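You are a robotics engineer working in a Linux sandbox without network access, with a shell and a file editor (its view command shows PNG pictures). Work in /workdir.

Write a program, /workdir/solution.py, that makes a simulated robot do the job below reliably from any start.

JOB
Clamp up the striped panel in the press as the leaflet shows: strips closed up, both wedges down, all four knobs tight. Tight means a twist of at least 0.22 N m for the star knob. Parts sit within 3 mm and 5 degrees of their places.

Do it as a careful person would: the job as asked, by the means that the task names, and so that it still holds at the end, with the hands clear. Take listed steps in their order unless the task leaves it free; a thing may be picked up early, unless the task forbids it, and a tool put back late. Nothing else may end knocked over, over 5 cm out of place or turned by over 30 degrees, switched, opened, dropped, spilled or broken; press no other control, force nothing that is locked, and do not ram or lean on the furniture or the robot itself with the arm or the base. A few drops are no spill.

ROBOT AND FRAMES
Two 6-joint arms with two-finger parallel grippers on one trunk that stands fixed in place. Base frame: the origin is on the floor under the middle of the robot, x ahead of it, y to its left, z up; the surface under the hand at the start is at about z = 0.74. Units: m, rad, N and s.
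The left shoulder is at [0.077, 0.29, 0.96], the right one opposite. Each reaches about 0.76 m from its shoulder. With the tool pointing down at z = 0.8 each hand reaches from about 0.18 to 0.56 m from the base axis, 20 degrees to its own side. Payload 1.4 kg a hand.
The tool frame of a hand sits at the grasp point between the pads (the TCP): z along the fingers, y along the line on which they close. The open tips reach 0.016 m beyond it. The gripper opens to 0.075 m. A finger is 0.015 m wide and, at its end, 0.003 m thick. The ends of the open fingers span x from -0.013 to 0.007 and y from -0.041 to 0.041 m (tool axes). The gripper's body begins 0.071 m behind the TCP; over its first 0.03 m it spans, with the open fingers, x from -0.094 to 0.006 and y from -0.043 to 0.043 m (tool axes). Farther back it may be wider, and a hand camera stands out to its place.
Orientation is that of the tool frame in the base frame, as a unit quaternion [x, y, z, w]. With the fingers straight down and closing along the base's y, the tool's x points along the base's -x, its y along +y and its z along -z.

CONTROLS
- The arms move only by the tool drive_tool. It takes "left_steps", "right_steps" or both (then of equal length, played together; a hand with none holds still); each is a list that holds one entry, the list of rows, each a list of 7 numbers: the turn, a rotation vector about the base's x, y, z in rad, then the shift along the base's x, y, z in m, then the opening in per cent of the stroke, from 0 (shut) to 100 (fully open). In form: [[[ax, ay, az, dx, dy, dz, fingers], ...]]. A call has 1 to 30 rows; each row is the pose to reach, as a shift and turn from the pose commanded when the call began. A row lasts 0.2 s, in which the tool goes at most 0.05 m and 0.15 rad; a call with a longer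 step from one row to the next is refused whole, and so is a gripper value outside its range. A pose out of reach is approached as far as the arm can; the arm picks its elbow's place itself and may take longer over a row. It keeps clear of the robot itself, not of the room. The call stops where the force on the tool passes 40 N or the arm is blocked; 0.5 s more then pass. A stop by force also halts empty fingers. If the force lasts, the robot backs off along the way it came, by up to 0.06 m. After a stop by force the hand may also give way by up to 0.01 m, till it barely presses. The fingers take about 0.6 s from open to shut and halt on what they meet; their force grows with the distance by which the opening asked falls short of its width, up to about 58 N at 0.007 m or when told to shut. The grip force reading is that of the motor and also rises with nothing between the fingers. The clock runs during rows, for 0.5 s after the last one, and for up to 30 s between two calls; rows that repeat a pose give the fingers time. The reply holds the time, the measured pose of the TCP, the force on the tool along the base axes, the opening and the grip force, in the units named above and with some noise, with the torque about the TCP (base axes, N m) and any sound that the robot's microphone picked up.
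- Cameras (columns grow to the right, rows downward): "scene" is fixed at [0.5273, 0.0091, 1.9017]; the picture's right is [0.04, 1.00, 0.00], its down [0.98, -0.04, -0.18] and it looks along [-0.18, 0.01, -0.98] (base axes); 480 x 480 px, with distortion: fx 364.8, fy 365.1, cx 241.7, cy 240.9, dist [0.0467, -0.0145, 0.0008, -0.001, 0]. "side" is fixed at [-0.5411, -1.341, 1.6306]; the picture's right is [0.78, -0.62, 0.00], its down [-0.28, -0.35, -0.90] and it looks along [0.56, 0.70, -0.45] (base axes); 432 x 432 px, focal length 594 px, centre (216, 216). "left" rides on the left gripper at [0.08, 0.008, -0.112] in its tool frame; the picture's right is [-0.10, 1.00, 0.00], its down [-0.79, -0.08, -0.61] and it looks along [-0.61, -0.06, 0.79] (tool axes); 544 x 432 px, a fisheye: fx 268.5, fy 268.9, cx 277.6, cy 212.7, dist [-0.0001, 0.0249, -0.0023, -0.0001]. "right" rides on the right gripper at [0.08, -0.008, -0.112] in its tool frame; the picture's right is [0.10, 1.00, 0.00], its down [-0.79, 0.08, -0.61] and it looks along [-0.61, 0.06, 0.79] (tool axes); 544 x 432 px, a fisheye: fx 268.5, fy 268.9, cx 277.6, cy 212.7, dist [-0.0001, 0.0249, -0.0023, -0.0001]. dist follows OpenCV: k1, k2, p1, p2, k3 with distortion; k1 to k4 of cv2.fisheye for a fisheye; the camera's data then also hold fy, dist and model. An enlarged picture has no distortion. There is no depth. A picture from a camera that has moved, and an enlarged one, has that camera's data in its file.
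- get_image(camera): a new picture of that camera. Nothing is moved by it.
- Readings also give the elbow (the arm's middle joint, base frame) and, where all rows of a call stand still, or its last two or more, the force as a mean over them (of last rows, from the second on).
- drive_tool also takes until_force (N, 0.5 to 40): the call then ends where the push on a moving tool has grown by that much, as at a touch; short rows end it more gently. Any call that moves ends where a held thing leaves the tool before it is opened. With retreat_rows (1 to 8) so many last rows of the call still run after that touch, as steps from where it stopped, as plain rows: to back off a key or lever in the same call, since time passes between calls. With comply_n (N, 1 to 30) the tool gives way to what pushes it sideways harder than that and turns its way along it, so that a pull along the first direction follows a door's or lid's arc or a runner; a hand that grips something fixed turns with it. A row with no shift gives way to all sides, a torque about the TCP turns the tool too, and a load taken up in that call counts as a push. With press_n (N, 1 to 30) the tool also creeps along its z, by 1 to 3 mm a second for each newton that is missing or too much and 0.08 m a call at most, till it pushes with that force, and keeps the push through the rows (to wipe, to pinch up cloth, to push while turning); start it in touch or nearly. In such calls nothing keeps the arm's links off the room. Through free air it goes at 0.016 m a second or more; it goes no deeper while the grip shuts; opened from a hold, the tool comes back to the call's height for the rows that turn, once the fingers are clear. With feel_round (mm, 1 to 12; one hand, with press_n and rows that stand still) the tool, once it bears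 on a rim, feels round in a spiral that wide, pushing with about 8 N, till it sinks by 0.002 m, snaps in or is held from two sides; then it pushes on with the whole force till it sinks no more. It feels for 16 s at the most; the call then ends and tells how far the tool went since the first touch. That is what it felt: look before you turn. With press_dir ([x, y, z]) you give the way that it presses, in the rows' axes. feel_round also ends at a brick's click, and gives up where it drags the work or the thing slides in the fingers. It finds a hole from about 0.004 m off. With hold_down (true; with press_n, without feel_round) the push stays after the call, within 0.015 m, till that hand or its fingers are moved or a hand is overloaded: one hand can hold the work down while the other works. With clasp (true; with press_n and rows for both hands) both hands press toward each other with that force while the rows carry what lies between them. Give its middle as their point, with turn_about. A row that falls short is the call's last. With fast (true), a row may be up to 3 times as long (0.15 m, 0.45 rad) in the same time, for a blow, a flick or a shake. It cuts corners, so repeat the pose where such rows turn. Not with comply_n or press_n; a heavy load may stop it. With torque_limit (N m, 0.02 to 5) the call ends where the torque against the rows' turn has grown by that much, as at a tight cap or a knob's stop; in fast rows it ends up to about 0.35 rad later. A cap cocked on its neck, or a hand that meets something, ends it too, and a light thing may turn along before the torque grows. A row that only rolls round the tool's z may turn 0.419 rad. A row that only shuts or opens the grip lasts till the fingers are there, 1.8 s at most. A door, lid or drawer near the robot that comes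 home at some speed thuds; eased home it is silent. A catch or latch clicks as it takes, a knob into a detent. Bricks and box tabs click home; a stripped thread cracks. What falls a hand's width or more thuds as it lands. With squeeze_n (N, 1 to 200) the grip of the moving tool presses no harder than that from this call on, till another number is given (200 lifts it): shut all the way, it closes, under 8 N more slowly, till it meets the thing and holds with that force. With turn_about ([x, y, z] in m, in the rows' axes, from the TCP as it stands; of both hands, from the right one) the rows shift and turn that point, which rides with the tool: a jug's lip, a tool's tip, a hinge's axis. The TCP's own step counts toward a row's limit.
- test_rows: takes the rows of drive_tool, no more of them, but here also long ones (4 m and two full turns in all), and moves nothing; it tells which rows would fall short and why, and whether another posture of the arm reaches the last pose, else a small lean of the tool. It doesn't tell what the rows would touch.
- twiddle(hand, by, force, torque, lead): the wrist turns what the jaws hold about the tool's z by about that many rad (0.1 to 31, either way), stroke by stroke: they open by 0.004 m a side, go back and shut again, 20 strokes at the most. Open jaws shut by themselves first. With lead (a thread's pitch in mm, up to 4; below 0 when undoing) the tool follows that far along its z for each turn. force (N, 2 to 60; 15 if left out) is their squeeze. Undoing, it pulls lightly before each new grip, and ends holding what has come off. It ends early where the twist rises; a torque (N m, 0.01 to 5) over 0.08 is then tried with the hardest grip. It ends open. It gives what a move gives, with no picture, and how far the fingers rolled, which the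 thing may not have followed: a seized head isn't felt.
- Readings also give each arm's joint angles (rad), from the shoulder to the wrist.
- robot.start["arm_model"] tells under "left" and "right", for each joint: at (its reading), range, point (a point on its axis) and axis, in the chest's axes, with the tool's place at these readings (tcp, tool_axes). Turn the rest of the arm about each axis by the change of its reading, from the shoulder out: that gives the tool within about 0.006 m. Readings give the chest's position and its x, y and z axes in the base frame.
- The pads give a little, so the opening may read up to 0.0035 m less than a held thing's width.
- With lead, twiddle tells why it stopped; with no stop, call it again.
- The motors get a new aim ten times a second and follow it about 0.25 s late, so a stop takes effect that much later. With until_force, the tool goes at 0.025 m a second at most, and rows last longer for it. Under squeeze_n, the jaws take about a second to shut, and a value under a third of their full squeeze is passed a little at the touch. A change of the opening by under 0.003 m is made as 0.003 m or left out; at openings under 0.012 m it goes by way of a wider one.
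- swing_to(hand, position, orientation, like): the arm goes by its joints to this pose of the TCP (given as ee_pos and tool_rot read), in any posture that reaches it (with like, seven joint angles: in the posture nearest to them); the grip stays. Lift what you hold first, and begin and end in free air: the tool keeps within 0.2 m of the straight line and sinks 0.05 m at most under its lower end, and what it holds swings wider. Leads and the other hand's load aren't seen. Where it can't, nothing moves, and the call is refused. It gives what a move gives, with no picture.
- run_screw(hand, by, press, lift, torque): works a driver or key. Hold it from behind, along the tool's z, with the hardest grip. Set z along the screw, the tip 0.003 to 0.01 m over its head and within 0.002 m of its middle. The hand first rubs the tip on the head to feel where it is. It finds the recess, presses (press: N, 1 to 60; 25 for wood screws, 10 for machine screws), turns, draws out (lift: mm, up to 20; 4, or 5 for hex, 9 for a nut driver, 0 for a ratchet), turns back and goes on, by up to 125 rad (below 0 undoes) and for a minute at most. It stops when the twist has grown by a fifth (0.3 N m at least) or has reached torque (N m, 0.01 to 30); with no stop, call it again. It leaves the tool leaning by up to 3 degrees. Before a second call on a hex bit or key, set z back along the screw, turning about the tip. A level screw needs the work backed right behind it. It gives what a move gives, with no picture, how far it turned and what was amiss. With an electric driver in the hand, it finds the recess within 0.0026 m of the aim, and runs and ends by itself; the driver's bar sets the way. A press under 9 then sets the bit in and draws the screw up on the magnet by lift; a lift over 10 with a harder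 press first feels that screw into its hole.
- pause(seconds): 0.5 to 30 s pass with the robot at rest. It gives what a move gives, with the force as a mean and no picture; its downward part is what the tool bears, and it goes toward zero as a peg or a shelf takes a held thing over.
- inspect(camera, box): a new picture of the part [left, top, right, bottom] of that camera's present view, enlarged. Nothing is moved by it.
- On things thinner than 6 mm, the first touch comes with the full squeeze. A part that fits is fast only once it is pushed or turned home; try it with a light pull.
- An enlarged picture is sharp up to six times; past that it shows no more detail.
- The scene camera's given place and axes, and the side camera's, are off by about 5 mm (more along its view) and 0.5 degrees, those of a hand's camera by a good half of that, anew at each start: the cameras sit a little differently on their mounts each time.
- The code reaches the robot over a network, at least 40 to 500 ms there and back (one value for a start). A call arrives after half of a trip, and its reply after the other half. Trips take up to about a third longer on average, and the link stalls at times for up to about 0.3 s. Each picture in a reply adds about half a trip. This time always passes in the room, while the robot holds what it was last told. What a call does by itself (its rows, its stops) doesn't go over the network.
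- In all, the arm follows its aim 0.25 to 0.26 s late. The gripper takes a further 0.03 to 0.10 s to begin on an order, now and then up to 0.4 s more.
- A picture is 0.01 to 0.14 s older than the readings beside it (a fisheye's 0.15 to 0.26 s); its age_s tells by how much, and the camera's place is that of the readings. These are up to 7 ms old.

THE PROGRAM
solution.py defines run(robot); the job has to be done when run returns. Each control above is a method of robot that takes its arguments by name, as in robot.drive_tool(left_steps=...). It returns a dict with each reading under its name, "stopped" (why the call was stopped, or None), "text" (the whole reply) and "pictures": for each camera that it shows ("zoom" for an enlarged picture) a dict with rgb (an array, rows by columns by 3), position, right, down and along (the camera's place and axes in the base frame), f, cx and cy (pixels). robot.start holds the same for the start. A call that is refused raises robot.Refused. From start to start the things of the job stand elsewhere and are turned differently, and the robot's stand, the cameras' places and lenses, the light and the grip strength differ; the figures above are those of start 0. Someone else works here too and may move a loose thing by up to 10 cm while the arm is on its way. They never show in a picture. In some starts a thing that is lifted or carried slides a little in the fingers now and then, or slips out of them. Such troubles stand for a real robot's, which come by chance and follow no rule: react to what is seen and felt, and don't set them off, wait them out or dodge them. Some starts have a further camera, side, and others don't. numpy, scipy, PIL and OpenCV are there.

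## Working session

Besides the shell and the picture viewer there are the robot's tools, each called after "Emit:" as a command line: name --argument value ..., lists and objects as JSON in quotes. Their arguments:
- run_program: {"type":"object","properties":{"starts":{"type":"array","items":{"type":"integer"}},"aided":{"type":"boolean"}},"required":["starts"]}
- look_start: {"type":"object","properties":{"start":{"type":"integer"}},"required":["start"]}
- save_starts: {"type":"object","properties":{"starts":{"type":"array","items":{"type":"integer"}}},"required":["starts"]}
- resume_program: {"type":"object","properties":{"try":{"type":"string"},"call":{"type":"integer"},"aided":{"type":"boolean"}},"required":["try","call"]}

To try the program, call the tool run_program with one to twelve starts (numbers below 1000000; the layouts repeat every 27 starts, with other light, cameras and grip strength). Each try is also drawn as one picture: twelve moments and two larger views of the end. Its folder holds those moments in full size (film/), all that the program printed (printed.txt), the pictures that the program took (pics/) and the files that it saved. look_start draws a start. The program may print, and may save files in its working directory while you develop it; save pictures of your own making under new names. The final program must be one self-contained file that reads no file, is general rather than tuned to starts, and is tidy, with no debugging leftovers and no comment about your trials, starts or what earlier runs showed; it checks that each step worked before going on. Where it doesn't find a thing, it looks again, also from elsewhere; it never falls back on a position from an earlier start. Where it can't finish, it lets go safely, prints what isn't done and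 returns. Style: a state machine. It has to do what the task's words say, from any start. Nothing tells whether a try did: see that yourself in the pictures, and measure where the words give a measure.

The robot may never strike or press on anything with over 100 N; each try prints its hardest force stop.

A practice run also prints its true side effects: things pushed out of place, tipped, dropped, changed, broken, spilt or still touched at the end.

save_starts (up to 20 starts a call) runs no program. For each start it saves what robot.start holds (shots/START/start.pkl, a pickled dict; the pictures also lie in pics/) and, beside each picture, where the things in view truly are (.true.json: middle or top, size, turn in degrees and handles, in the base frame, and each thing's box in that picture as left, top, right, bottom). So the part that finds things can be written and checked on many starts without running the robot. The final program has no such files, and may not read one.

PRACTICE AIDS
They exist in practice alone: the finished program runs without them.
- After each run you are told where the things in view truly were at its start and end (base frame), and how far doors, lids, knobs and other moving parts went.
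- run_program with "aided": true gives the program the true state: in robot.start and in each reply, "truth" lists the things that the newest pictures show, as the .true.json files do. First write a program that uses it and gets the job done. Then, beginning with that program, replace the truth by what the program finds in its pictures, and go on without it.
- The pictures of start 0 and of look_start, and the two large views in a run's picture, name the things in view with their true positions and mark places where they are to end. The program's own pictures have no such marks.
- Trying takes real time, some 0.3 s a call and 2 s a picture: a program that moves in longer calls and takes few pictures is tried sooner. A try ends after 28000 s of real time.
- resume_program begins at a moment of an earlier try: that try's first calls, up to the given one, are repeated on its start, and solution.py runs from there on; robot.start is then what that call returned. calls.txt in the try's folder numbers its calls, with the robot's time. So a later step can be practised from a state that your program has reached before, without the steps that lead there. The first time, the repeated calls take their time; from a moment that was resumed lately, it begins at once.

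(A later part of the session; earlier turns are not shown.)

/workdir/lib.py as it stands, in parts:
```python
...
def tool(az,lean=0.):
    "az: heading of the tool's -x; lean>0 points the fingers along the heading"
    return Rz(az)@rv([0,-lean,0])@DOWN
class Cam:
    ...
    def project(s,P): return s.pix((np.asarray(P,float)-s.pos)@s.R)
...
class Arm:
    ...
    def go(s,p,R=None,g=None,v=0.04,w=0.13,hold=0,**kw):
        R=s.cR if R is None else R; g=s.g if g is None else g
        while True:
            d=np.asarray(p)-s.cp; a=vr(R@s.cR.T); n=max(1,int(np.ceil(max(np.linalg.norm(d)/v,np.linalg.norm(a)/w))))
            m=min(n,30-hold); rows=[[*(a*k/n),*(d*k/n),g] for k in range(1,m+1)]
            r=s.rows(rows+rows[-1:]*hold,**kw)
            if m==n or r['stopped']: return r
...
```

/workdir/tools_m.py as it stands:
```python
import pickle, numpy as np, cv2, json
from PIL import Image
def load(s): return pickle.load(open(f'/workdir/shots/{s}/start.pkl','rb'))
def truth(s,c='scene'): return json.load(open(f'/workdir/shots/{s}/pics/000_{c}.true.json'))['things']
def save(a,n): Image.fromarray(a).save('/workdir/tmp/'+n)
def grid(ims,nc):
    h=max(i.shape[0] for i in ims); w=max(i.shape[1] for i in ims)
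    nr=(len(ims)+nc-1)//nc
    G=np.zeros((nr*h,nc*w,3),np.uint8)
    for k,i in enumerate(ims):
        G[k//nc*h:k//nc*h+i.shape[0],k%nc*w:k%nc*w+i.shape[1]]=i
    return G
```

Emit:
run_program --starts '[6]' --aided true

```text
start 6: the program ran to its end; ended at 65 s after 67 calls; force stops 0; side effects: none; picture: runs/005_start6/film.png
truly, at the start (base frame, m): wide ash strip middle [0.467, 0.288, 0.749], turned -1.0 degrees; narrow walnut strip middle [0.599, 0.356, 0.749], turned 6.0 degrees; narrow ash strip middle [0.477, -0.2, 0.749], turned 1.0 degrees; wide walnut strip middle [0.327, -0.046, 0.749], turned 85.0 degrees; narrow ash strip middle [0.492, 0.229, 0.749], turned 1.0 degrees; narrow walnut strip middle [0.481, 0.179, 0.749], turned 1.0 degrees; wide ash strip middle [0.427, 0.429, 0.749], turned -175.0 degrees; press wedge middle [0.553, -0.263, 0.763], turned -12.0 degrees; oak clamping bar middle [0.462, -0.317, 0.75], turned -90.0 degrees; press wedge middle [0.639, -0.311, 0.763], turned 88.0 degrees; oak clamping bar middle [0.466, -0.376, 0.75], turned -93.0 degrees; star knob middle [0.394, -0.443, 0.751], turned 98.0 degrees; star knob middle [0.461, -0.541, 0.751], turned -35.0 degrees; star knob middle [0.452, -0.454, 0.751], turned 175.0 degrees; star knob middle [0.595, -0.473, 0.751], turned 18.0 degrees; model divider middle [0.395, -0.623, 0.8], turned -90.0 degrees
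truly, at the end (base frame, m): wide ash strip middle [0.467, 0.288, 0.749], turned -1.0 degrees; narrow walnut strip middle [0.599, 0.356, 0.749], turned 6.0 degrees; narrow ash strip middle [0.477, -0.2, 0.749], turned 1.0 degrees; wide walnut strip middle [0.327, -0.046, 0.749], turned 85.0 degrees; narrow ash strip middle [0.492, 0.229, 0.749], turned 1.0 degrees; narrow walnut strip middle [0.481, 0.179, 0.749], turned 1.0 degrees; wide ash strip middle [0.427, 0.429, 0.749], turned -175.0 degrees; press wedge middle [0.553, -0.263, 0.763], turned -12.0 degrees; oak clamping bar middle [0.462, -0.317, 0.75], turned -90.0 degrees; press wedge middle [0.639, -0.311, 0.763], turned 88.0 degrees; oak clamping bar middle [0.466, -0.376, 0.75], turned -93.0 degrees; star knob middle [0.394, -0.443, 0.751], turned 98.0 degrees; star knob middle [0.461, -0.541, 0.751], turned -35.0 degrees; star knob middle [0.452, -0.454, 0.751], turned 175.0 degrees; star knob middle [0.595, -0.473, 0.751], turned 18.0 degrees; model divider middle [0.395, -0.623, 0.8], turned -90.0 degrees
, -0.002] 29.1 p [ 0.446  -0.062   0.8618] err mm [-2.   2.  -6.2] deg [-0.2  0.5 -0.2] F [-2.4 -1.2 -0.4] M [ 0.06 -0.03 -0.07] w 0.075 
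[0, 0, -0.002] 30.0 p [ 0.4455 -0.0625  0.8603] err mm [-2.5  1.5 -5.7] deg [-0.2  0.8 -0.2] F [4.5 3.2 0.3] M [ 0.03  0.07 -0.02] w 0.075 
[0, 0, -0.002] 30.8 p [ 0.4439 -0.0633  0.8579] err mm [-4.1  0.7 -6.1] deg [-0.4  1.2 -0.2] F [4.7 3.8 0.2] M [-0.01  0.06 -0.03] w 0.075 
[0, 0, -0.002] 31.7 p [ 0.4437 -0.0635  0.8554] err mm [-4.3  0.5 -6.6] deg [-0.4  1.2 -0.2] F [9.9 6.  0.9] M [-0.05  0.09  0.  ] w 0.075 
[0, 0, -0.002] 32.6 p [ 0.4435 -0.0637  0.8531] err mm [-4.5  0.3 -6.9] deg [-0.5  1.3 -0.2] F [ 5.5  3.1 -0.5] M [-0.01  0.08 -0.04] w 0.075 
[0, 0, -0.002] 33.5 p [ 0.4439 -0.0634  0.8518] err mm [-4.1  0.6 -6.2] deg [-0.5  1.3 -0.2] F [5.4 2.8 0.7] M [-0.02  0.02 -0.04] w 0.075 
pic right None 0.78  
paused 39.0 p [ 0.4439 -0.0637  0.852 ] err mm [-4.1  0.3 -6. ] deg [-0.5  1.3 -0.2] F [4.  3.6 0.4] M [ 0.02  0.08 -0.05] w 0.075 
 40.5 p [ 0.5438 -0.0602  0.8668] err mm [ -6.2  -0.2 -13.2] deg [-0.7  1.6 -0.4] F [ 3.6  2.7 -1. ] M [-0.02  0.05 -0.06] w 0.075 
pic right None 0.9  
 43.5 p [ 0.4519 -0.0391  0.8777] err mm [ 1.9  0.9 -2.3] deg [ 0.6 -0.  -0.8] F [4.9 3.2 0.8] M [ 0.05 -0.04 -0.06] w 0.075 
pic right None 1.21  
 48.8 p [ 0.417  -0.0414  0.8731] err mm [-3.  -1.4 -6.9] deg [-0.6  1.4  0.5] F [6.3 4.4 0.6] M [-0.09  0.04  0.08] w 0.075 
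pic right None 1.06  
 51.9 p [ 0.5279 -0.2698  0.8335] err mm [-2.1  0.2  3.5] deg [-0.5 -0.1 -0.4] F [-6.5  0.4 -0.4] M [-0.02 -0.03 -0.07] w 0.075 
pic right None 0.87  
pic right [200, 100, 380, 243] 0.76  
 54.3 p [ 0.4264 -0.4491  0.794 ] err mm [-3.6  0.9 -6. ] deg [-0.   1.2 -0.6] F [ 5.6 -1.9 -2.9] M [ 0.02  0.05 -0.05] w 0.075 
pic right None 0.97  
pic right [200, 100, 380, 243] 0.74  
pic scene None 0.49  
pic side None 0.47  
 57.0 p [ 0.35   -0.4467  0.9422] err mm [ 0.   3.3 -7.8] deg [ 0.6  0.6 -0.2] F [ 2.3 -0.1 -1.2] M [-0.03 -0.11 -0.08] w 0.0264 
pic right None 0.87  
 58.9 p [ 0.3508 -0.4475  0.9434] err mm [ 0.8  2.5 -6.6] deg [ 0.6  0.3 -0.3] F [ 0.1  0.7 -1.3] M [-0.03 -0.07 -0.05] w 0.0 
pic right None 0.92  
 62.2 p [0.4567 0.0371 0.8848] err mm [ 6.7 -2.9  4.8] deg [-1.9 -2.2  0.9] F [-7.1  6.  -2.9] M [-0.14 -0.13  0.03] w 0.075 
pic left None 0.83  
 64.1 p [0.4774 0.0013 0.8767] err mm [-2.6  1.3 -3.3] deg [1.1 0.5 0.3] F [-7.9  5.5 -2.6] M [ 0.04 -0.05  0.04] w 0.075 
pic left None 1.03  
pic scene None 0.52  
pic side None 0.33
```

```bash
cd /workdir; d=$(ls -d runs/* | tail -1); echo $d; cat $d/printed.txt; ls $d $d/pics
```

```text
runs/005_start6
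/workdir/runs/005_start6 2
 2.8 p [ 0.4521 -0.1221  0.9041] err mm [ 2.1 -2.1  4.1] deg [ 0.6 -1.   0.2] F [-7.8 -3.6 -1.7] M [ 0.02 -0.13  0.06] w 0.075 
0.6018216609954834 clock: 2.8
left_ee_pos: [0.2732, 0.4462, 0.9892]
left_tool_rot: [-0.002, 1.0, 0.003, -0.002]
left_ft_force: [0.2, 0.9, 0.0]
left_moment: [-0.04, 0.03, -0.01]
left_grip_width: 0.075
left_grip_force: 0.0
left_joint angles: [-0.513, 0.091, 0.0, 1.693, 1.358, 1.578, -0.51]
left_elbow: [0.0979, 0.3221, 1.2228]
right_ee_pos: [0.4521, -0.1221, 0.9041]
right_tool_rot: [-0.151, 0.988, 0.004, 0.009]
right_ft_force: [-7.8, -3.6, -1.7]
right_moment: [0.02, -0.13, 0.06]
right_grip_width: 0.075
right_grip_force: 0.1
right_joint angles: [0.414, 0.845, 0.0, 0.927, 1.349, 1.567, 0.11]
right_elbow: [0.259, -0.213, 1.1349]
right joints allow a turn about the tool's z of: [1.92, -2.269]
chest position: [-0.0, 0.0001, 0.9599]
chest axes: [[1.0, 0.0, 0.0], [0.0, 1.0, 0.0], [0.0, 0.0, 1.0]] []
pic right None 1.04 ['stopped', 'text', 'taken', 'truth', 'pictures'] taken
pic right [180, 100, 360, 243] 0.81 ['stopped', 'text', '2.73 times; it has an f, cx and cy of its own', 'truth', 'pictures'] 2.73 times; it has an f, cx and cy of its own
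pic right [0, 0, 272, 216] 0.79  
pic scene None 0.56  
pic side None 0.52  
 5.1 p [ 0.4529 -0.0602  0.8654] err mm [ 2.9 -0.2  5.4] deg [ 1.  -1.   0.2] F [-3.1 -2.7 -0.3] M [ 0.01 -0.04  0.02] w 0.075 
pic right None 0.83  
[0.002, 0, 0] 6.3 p [ 0.4543 -0.0595  0.8647] err mm [2.3 0.5 4.7] deg [ 0.9 -0.9  0.2] F [-6.1 -2.7 -0.7] M [ 0.02 -0.02  0.02] w 0.075 
[0.002, 0, 0] 7.1 p [ 0.4555 -0.0588  0.8645] err mm [1.5 1.2 4.5] deg [ 1.  -1.   0.2] F [-8.8 -5.7 -0.2] M [ 0.02 -0.02  0.03] w 0.075 
[0.002, 0, 0] 8.0 p [ 0.4567 -0.0581  0.8642] err mm [0.7 1.9 4.2] deg [ 0.8 -0.8  0.2] F [-10.   -5.7  -1.6] M [ 0.04 -0.08  0.03] w 0.075 
[0.002, 0, 0] 8.9 p [ 0.4594 -0.0584  0.8645] err mm [1.4 1.6 4.5] deg [ 1.  -1.   0.1] F [-6.4 -3.1 -0.4] M [ 0.07 -0.05 -0.01] w 0.075 
[0.002, 0, 0] 9.9 p [ 0.4607 -0.0585  0.865 ] err mm [0.7 1.5 5. ] deg [ 0.9 -0.9  0.1] F [-8.2 -5.2 -1.6] M [ 0.09 -0.13  0.  ] w 0.075 
[-0.002, 0, 0] 10.8 p [ 0.4588 -0.0589  0.8618] err mm [0.8 1.1 1.8] deg [ 0.5 -0.3  0.1] F [2.1 1.5 0. ] M [-0.01  0.    0.  ] w 0.075 
[-0.002, 0, 0] 11.6 p [ 0.4512 -0.0628  0.8504] err mm [-4.8 -2.8 -9.6] deg [-0.6  1.8  0.1] F [6.1 4.1 0.5] M [-0.02  0.04  0.02] w 0.075 
[-0.002, 0, 0] 12.5 p [ 0.4502 -0.0626  0.853 ] err mm [-3.8 -2.6 -7. ] deg [-0.4  1.4  0.2] F [6.6 4.7 0.6] M [0.01 0.07 0.  ] w 0.075 
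[-0.002, 0, 0] 13.4 p [ 0.4485 -0.0633  0.8516] err mm [-3.5 -3.3 -8.4] deg [-0.5  1.7  0.2] F [6.3 3.3 1.5] M [-0.04  0.1   0.02] w 0.075 
[-0.002, 0, 0] 14.2 p [ 0.447  -0.0635  0.8519] err mm [-3.  -3.5 -8.1] deg [-0.5  1.6  0.2] F [8.2 4.3 0.5] M [-0.05  0.05  0.02] w 0.075 
[-0.002, 0, 0] 15.1 p [ 0.4451 -0.064   0.8521] err mm [-2.9 -4.  -7.9] deg [-0.5  1.6  0.2] F [6.4 4.1 0.2] M [-0.07  0.12  0.03] w 0.075 
[0, 0.002, 0] 16.0 p [ 0.444  -0.0632  0.8522] err mm [-4.  -5.2 -7.8] deg [-0.5  1.7  0.1] F [ 0.3 -0.7 -1.9] M [-0.02  0.01  0.07] w 0.075 
[0, 0.002, 0] 16.9 p [ 0.4466 -0.0594  0.8554] err mm [-1.4 -3.4 -4.6] deg [0.  0.7 0.2] F [-6.6 -3.4 -0.7] M [-0.01  0.02  0.  ] w 0.075 
[0, 0.002, 0] 17.7 p [ 0.4496 -0.0556  0.8604] err mm [ 1.6 -1.6  0.4] deg [ 0.6 -0.4  0.1] F [-4.5 -3.3  0.2] M [ 0.02 -0.05  0.03] w 0.075 
[0, 0.002, 0] 18.6 p [ 0.451  -0.0539  0.8642] err mm [ 3.  -1.9  4.2] deg [ 0.9 -0.9  0.1] F [-4.3 -2.7  0. ] M [ 0.05 -0.06  0.05] w 0.075 
[0, -0.002, 0] 19.5 p [ 0.4515 -0.0535  0.8641] err mm [3.5 0.5 4.1] deg [ 0.9 -0.9  0.1] F [5.3 3.3 0. ] M [0.   0.03 0.05] w 0.075 
[0, -0.002, 0] 20.4 p [ 0.4487 -0.0557  0.8607] err mm [0.7 0.3 0.7] deg [ 0.4 -0.1  0.1] F [2.  0.4 0.6] M [0.01 0.04 0.01] w 0.075 
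[0, -0.002, 0] 21.2 p [ 0.4476 -0.0571  0.8591] err mm [-0.4  0.9 -0.9] deg [0.1 0.2 0.1] F [6.2 2.4 0.9] M [0.05 0.04 0.  ] w 0.075 
[0, -0.002, 0] 22.1 p [ 0.4453 -0.0604  0.8559] err mm [-2.7 -0.4 -4.1] deg [-0.3  1.  -0.1] F [4.9 2.7 0.2] M [-0.04  0.05 -0.04] w 0.075 
[0, -0.002, 0] 23.0 p [ 0.4432 -0.062   0.8527] err mm [-4.8  0.  -7.3] deg [-0.7  1.4 -0.1] F [ 1.4  2.2 -0.8] M [ 0.    0.05 -0.06] w 0.075 
[0, -0.002, 0] 23.9 p [ 0.4422 -0.063   0.8516] err mm [-5.8  1.  -8.4] deg [-0.7  1.5 -0.1] F [ 5.9  3.4 -0.6] M [-0.01  0.06 -0.03] w 0.075 
[0, 0, 0.002] 24.8 p [ 0.4416 -0.0633  0.8517] err mm [ -6.4   0.7 -10.3] deg [-0.7  1.6 -0.1] F [ 0.2  1.  -1.4] M [ 0.02  0.   -0.02] w 0.075 
[0, 0, 0.002] 25.6 p [ 0.4435 -0.0627  0.8541] err mm [-4.5  1.3 -9.9] deg [-0.5  1.2 -0.1] F [-4.9 -3.1 -0.7] M [ 0.01 -0.02 -0.04] w 0.075 
[0, 0, 0.002] 26.5 p [ 0.4443 -0.0624  0.8549] err mm [ -3.7   1.6 -11.1] deg [-0.4  1.1 -0.2] F [ 1.5  0.6 -1.8] M [ 0.04  0.03 -0.03] w 0.075 
[0, 0, 0.002] 27.3 p [ 0.4448 -0.0627  0.8571] err mm [ -3.2   1.3 -10.9] deg [-0.3  1.  -0.2] F [-1.1  0.5 -1.6] M [ 0.07 -0.01  0.  ] w 0.075 
[0, 0, 0.002] 28.2 p [ 0.447  -0.0615  0.8629] err mm [-1.   2.5 -7.1] deg [-0.1  0.3 -0.2] F [ 3.4  2.8 -1. ] M [ 0.08  0.03 -0.05] w 0.075 
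[0, 0, -0.002] 29.1 p [ 0.446  -0.062   0.8618] err mm [-2.   2.  -6.2] deg [-0.2  0.5 -0.2] F [-2.4 -1.2 -0.4] M [ 0.06 -0.03 -0.07] w 0.075 
[0, 0, -0.002] 30.0 p [ 0.4455 -0.0625  0.8603] err mm [-2.5  1.5 -5.7] deg [-0.2  0.8 -0.2] F [4.5 3.2 0.3] M [ 0.03  0.07 -0.02] w 0.075 
[0, 0, -0.002] 30.8 p [ 0.4439 -0.0633  0.8579] err mm [-4.1  0.7 -6.1] deg [-0.4  1.2 -0.2] F [4.7 3.8 0.2] M [-0.01  0.06 -0.03] w 0.075 
[0, 0, -0.002] 31.7 p [ 0.4437 -0.0635  0.8554] err mm [-4.3  0.5 -6.6] deg [-0.4  1.2 -0.2] F [9.9 6.  0.9] M [-0.05  0.09  0.  ] w 0.075 
[0, 0, -0.002] 32.6 p [ 0.4435 -0.0637  0.8531] err mm [-4.5  0.3 -6.9] deg [-0.5  1.3 -0.2] F [ 5.5  3.1 -0.5] M [-0.01  0.08 -0.04] w 0.075 
[0, 0, -0.002] 33.5 p [ 0.4439 -0.0634  0.8518] err mm [-4.1  0.6 -6.2] deg [-0.5  1.3 -0.2] F [5.4 2.8 0.7] M [-0.02  0.02 -0.04] w 0.075 
pic right None 0.78  
paused 39.0 p [ 0.4439 -0.0637  0.852 ] err mm [-4.1  0.3 -6. ] deg [-0.5  1.3 -0.2] F [4.  3.6 0.4] M [ 0.02  0.08 -0.05] w 0.075 
 40.5 p [ 0.5438 -0.0602  0.8668] err mm [ -6.2  -0.2 -13.2] deg [-0.7  1.6 -0.4] F [ 3.6  2.7 -1. ] M [-0.02  0.05 -0.06] w 0.075 
pic right None 0.9  
 43.5 p [ 0.4519 -0.0391  0.8777] err mm [ 1.9  0.9 -2.3] deg [ 0.6 -0.  -0.8] F [4.9 3.2 0.8] M [ 0.05 -0.04 -0.06] w 0.075 
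pic right None 1.21  
 48.8 p [ 0.417  -0.0414  0.8731] err mm [-3.  -1.4 -6.9] deg [-0.6  1.4  0.5] F [6.3 4.4 0.6] M [-0.09  0.04  0.08] w 0.075 
pic right None 1.06  
 51.9 p [ 0.5279 -0.2698  0.8335] err mm [-2.1  0.2  3.5] deg [-0.5 -0.1 -0.4] F [-6.5  0.4 -0.4] M [-0.02 -0.03 -0.07] w 0.075 
pic right None 0.87  
pic right [200, 100, 380, 243] 0.76  
 54.3 p [ 0.4264 -0.4491  0.794 ] err mm [-3.6  0.9 -6. ] deg [-0.   1.2 -0.6] F [ 5.6 -1.9 -2.9] M [ 0.02  0.05 -0.05] w 0.075 
pic right None 0.97  
pic right [200, 100, 380, 243] 0.74  
pic scene None 0.49  
pic side None 0.47  
 57.0 p [ 0.35   -0.4467  0.9422] err mm [ 0.   3.3 -7.8] deg [ 0.6  0.6 -0.2] F [ 2.3 -0.1 -1.2] M [-0.03 -0.11 -0.08] w 0.0264 
pic right None 0.87  
 58.9 p [ 0.3508 -0.4475  0.9434] err mm [ 0.8  2.5 -6.6] deg [ 0.6  0.3 -0.3] F [ 0.1  0.7 -1.3] M [-0.03 -0.07 -0.05] w 0.0 
pic right None 0.92  
 62.2 p [0.4567 0.0371 0.8848] err mm [ 6.7 -2.9  4.8] deg [-1.9 -2.2  0.9] F [-7.1  6.  -2.9] M [-0.14 -0.13  0.03] w 0.075 
pic left None 0.83  
 64.1 p [0.4774 0.0013 0.8767] err mm [-2.6  1.3 -3.3] deg [1.1 0.5 0.3] F [-7.9  5.5 -2.6] M [ 0.04 -0.05  0.04] w 0.075 
pic left None 1.03  
pic scene None 0.52  
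pic side None 0.33  
runs/005_start6:
calls.txt
film
film.png
log.pkl
pics
printed.txt
solution.py

runs/005_start6/pics:
000_left.json
000_left.png
000_right.json
000_right.png
000_scene.json
000_scene.png
000_side.json
000_side.png
002_right.json
002_right.png
003_zoom.json
003_zoom.png
004_zoom.json
004_zoom.png
005_scene.json
005_scene.png
006_side.json
006_side.png
008_right.json
008_right.png
046_right.json
046_right.png
051_right.json
051_right.png
054_right.json
054_right.png
057_right.json
057_right.png
059_right.json
059_right.png
060_zoom.json
060_zoom.png
063_right.json
063_right.png
064_zoom.json
064_zoom.png
065_scene.json
065_scene.png
066_side.json
066_side.png
068_right.json
068_right.png
070_right.json
070_right.png
073_left.json
073_left.png
075_left.json
075_left.png
076_scene.json
076_scene.png
077_side.json
077_side.png
```

```bash
cd /workdir; python3 -c "
from tools_m import *
d='runs/005_start6/pics/'
L=lambda n:np.array(Image.open(d+n+'.png').convert('RGB'))
save(grid([L(n) for n in ['002_right','003_zoom','004_zoom','051_right','054_right','057_right','060_zoom','064_zoom','070_right','073_left','075_left','076_scene']],3),'z.png')
"; cat runs/005_start6/pics/004_zoom.json;  cat runs/005_start6/pics/002_right.json
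```

```text
{"position": [0.3756, -0.1548, 1.0138], "right": [-0.3907, 0.9206, 0.0043], "down": [0.7161, 0.301, 0.6296], "along": [0.5783, 0.2491, -0.7768], "f": 251.4, "cx": 539.0, "cy": 539.0, "age_s": 0.218}{"position": [0.3755, -0.1548, 1.0138], "right": [-0.3906, 0.9206, 0.0043], "down": [0.7167, 0.3013, 0.6288], "along": [0.5776, 0.2487, -0.7775], "f": 268.5, "cx": 277.6, "cy": 212.7, "fy": 268.9, "dist": [-0.0001, 0.0249, -0.0023, -0.0001], "model": "fisheye", "age_s": 0.229}
```

View /workdir/tmp/z.png

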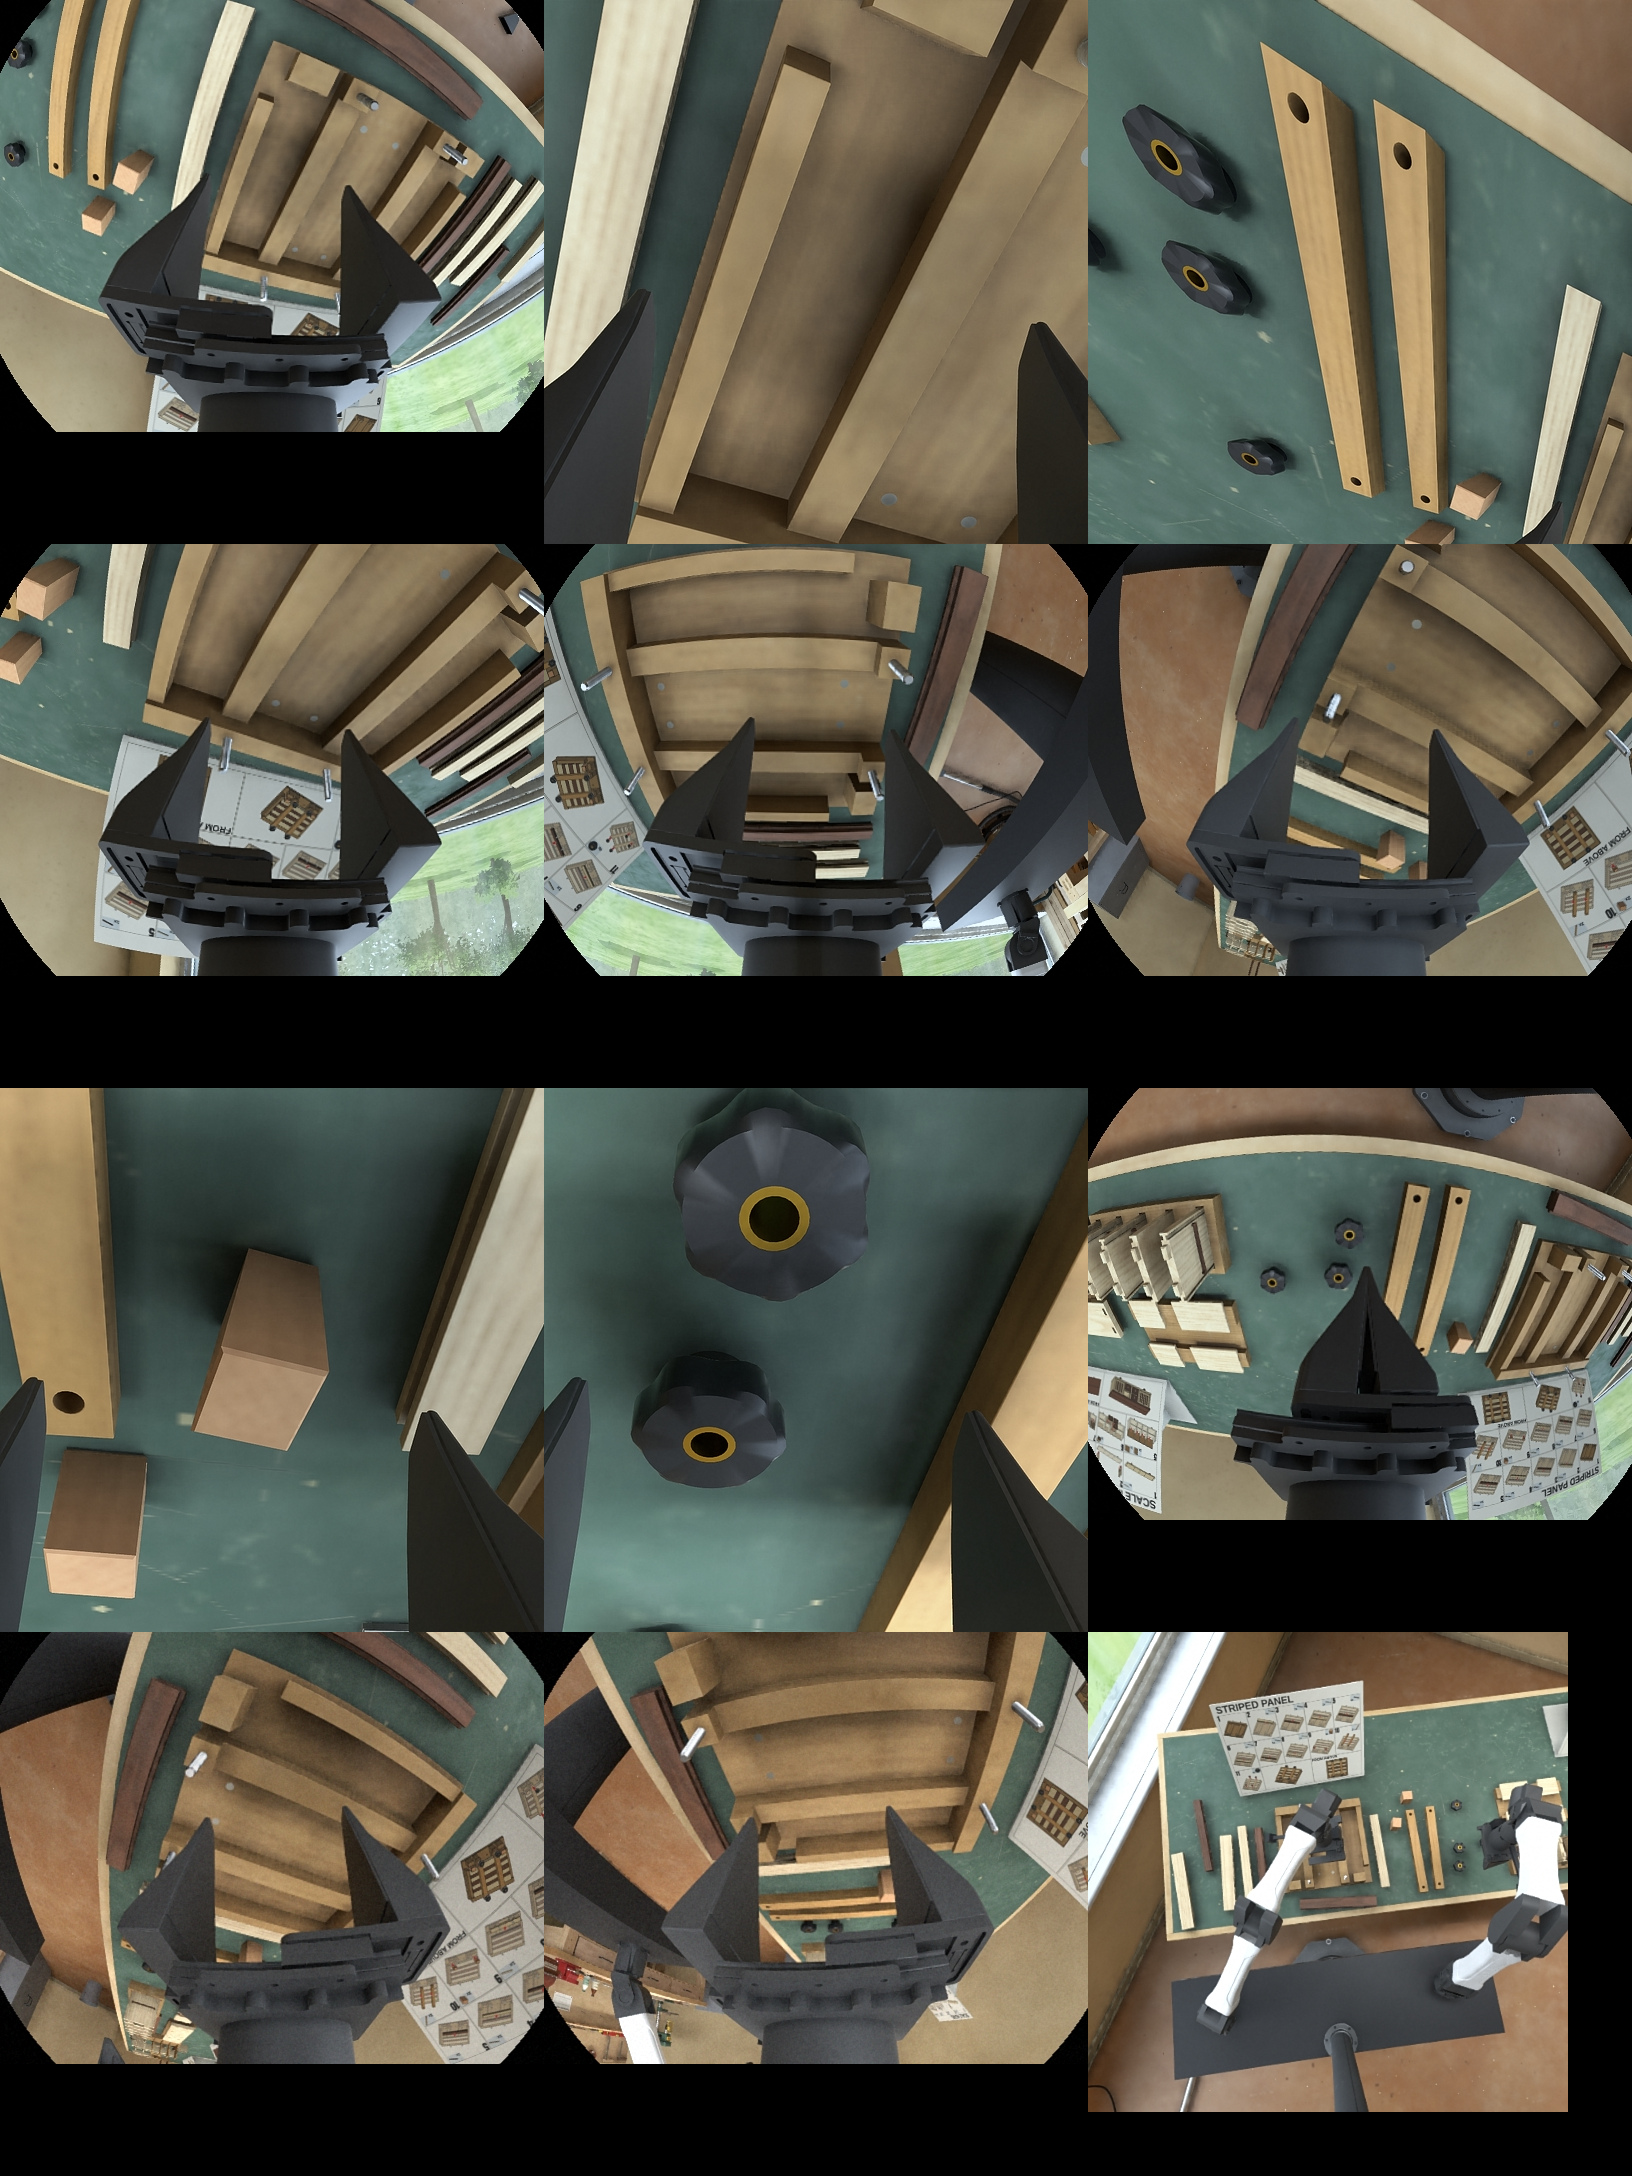

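```bash
cd /workdir; cat > solution.py <<'E'
import sys,os,time
sys.path.insert(0,'/workdir')
from lib import *
def run(robot):
    R=Arm(robot,'right');L=Arm(robot,'left')
    log=[]
    def look(A,pts,half=46):
        r=robot.get_image(camera=A.h); r['arm']=A.r; log.append(r); c=Cam(r['pictures'][A.h])
        for P in pts:
            u,v=c.project(P); u=np.clip(u,half,544-half); v=np.clip(v,half*.8,432-half*.8)
            z=robot.inspect(camera=A.h,box=[int(u-half),int(v-half*.8),int(u+half),int(v+half*.8)]); z['arm']=A.r; log.append(z)
    L.go([0.36,0.26,0.90],tool(0,0.5)); L.go([0.35,0.26,0.81]); look(L,[[0.347,0.29,0.749],[0.372,0.227,0.749],[0.361,0.177,0.749]])
    L.go([0.35,0.40,0.82]); look(L,[[0.307,0.42,0.749]]); 
    L.go([0.45,0.36,0.82]); look(L,[[0.48,0.344,0.749]]); 
    L.go([0.40,0.3,0.9]);L.go([0.40,0.07,0.87],tool(-1.57,0.5)); look(L,[[0.39,0.09,0.78],[0.38,0.04,0.80],[0.62,0.04,0.8],[0.327,0.074,0.749]],60)
    L.go([0.30,0.4,0.95],tool(0,0))
    R.go([0.38,-0.22,0.90],tool(0,0.5)); R.go([0.37,-0.22,0.81]); look(R,[[0.357,-0.202,0.749],[0.335,-0.317,0.75]])
    R.go([0.58,-0.28,0.83],tool(0,0.6)); look(R,[[0.553,-0.263,0.763],[0.639,-0.311,0.763]])
    R.go([0.56,-0.27,0.83],tool(1.2,0.5)); look(R,[[0.553,-0.263,0.763],[0.639,-0.311,0.763]])
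    R.go([0.47,-0.45,0.80],tool(0,0.6)); look(R,[[0.452,-0.454,0.751],[0.595,-0.473,0.751]])
    R.go([0.40,-0.3,0.9]);R.go([0.40,-0.13,0.87],tool(1.57,0.5)); look(R,[[0.375,-0.135,0.78],[0.37,-0.085,0.80],[0.62,-0.09,0.8],[0.317,-0.166,0.749]],60)
    R.go([0.55,-0.10,0.87],tool(1.3,0.6)); look(R,[[0.62,-0.09,0.8],[0.61,-0.15,0.78]],60)
    R.go([0.40,-0.03,0.87],tool(0,0.3)); look(R,[[0.375,-0.135,0.78],[0.37,-0.085,0.80],[0.38,0.04,0.80],[0.39,0.09,0.78]],60)
    R.go([0.40,-0.03,0.97],tool(0,-0.1)); look(R,[[0.375,-0.135,0.78],[0.39,0.09,0.78]],80)
    R.go([0.45,-0.03,0.97],tool(1.0,-0.1)); look(R,[[0.45,-0.03,0.78]],120)
    pickle.dump(log,open('log.pkl','wb'))
E
```

```text
(no output)
```

Emit:
run_program --starts '[6]'

```text
start 6: the program ran to its end; ended at 47 s after 61 calls; force stops 0; side effects: none; picture: runs/006_start6/film.png
truly, at the start (base frame, m): wide ash strip middle [0.467, 0.288, 0.749], turned -1.0 degrees; narrow walnut strip middle [0.599, 0.356, 0.749], turned 6.0 degrees; narrow ash strip middle [0.477, -0.2, 0.749], turned 1.0 degrees; wide walnut strip middle [0.327, -0.046, 0.749], turned 85.0 degrees; narrow ash strip middle [0.492, 0.229, 0.749], turned 1.0 degrees; narrow walnut strip middle [0.481, 0.179, 0.749], turned 1.0 degrees; wide ash strip middle [0.427, 0.429, 0.749], turned -175.0 degrees; press wedge middle [0.553, -0.263, 0.763], turned -12.0 degrees; oak clamping bar middle [0.462, -0.317, 0.75], turned -90.0 degrees; press wedge middle [0.639, -0.311, 0.763], turned 88.0 degrees; oak clamping bar middle [0.466, -0.376, 0.75], turned -93.0 degrees; star knob middle [0.394, -0.443, 0.751], turned 98.0 degrees; star knob middle [0.461, -0.541, 0.751], turned -35.0 degrees; star knob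 middle [0.452, -0.454, 0.751], turned 175.0 degrees; star knob middle [0.595, -0.473, 0.751], turned 18.0 degrees; model divider middle [0.395, -0.623, 0.8], turned -90.0 degrees
truly, at the end (base frame, m): wide ash strip middle [0.467, 0.288, 0.749], turned -1.0 degrees; narrow walnut strip middle [0.599, 0.356, 0.749], turned 6.0 degrees; narrow ash strip middle [0.477, -0.2, 0.749], turned 1.0 degrees; wide walnut strip middle [0.327, -0.046, 0.749], turned 85.0 degrees; narrow ash strip middle [0.492, 0.229, 0.749], turned 1.0 degrees; narrow walnut strip middle [0.481, 0.179, 0.749], turned 1.0 degrees; wide ash strip middle [0.427, 0.429, 0.749], turned -175.0 degrees; press wedge middle [0.553, -0.263, 0.763], turned -12.0 degrees; oak clamping bar middle [0.462, -0.317, 0.75], turned -90.0 degrees; press wedge middle [0.639, -0.311, 0.763], turned 88.0 degrees; oak clamping bar middle [0.466, -0.376, 0.75], turned -93.0 degrees; star knob middle [0.394, -0.443, 0.751], turned 98.0 degrees; star knob middle [0.461, -0.541, 0.751], turned -35.0 degrees; star knob middle [0.452, -0.454, 0.751], turned 175.0 degrees; star knob middle [0.595, -0.473, 0.751], turned 18.0 degrees; leaflet middle [0.827, 0.025, 0.873], turned -87.0 degrees
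```

```bash
cd /workdir; d=$(ls -d runs/* | tail -1); echo $d; python3 -c "
from tools_m import *
log=pickle.load(open('$d/log.pkl','rb'))
ims=[]
for k,r in enumerate(log):
    if 'zoom' in r['pictures']:
        im=cv2.resize(r['pictures']['zoom']['rgb'],(400,400),interpolation=cv2.INTER_AREA); cv2.putText(im,str(k),(5,25),0,0.8,(255,255,0),2); ims.append(im)
print(len(ims))
save(grid(ims[:16],4),'z.png');save(grid(ims[16:],4),'z2.png')
"
```

```text
runs/006_start6
30
```

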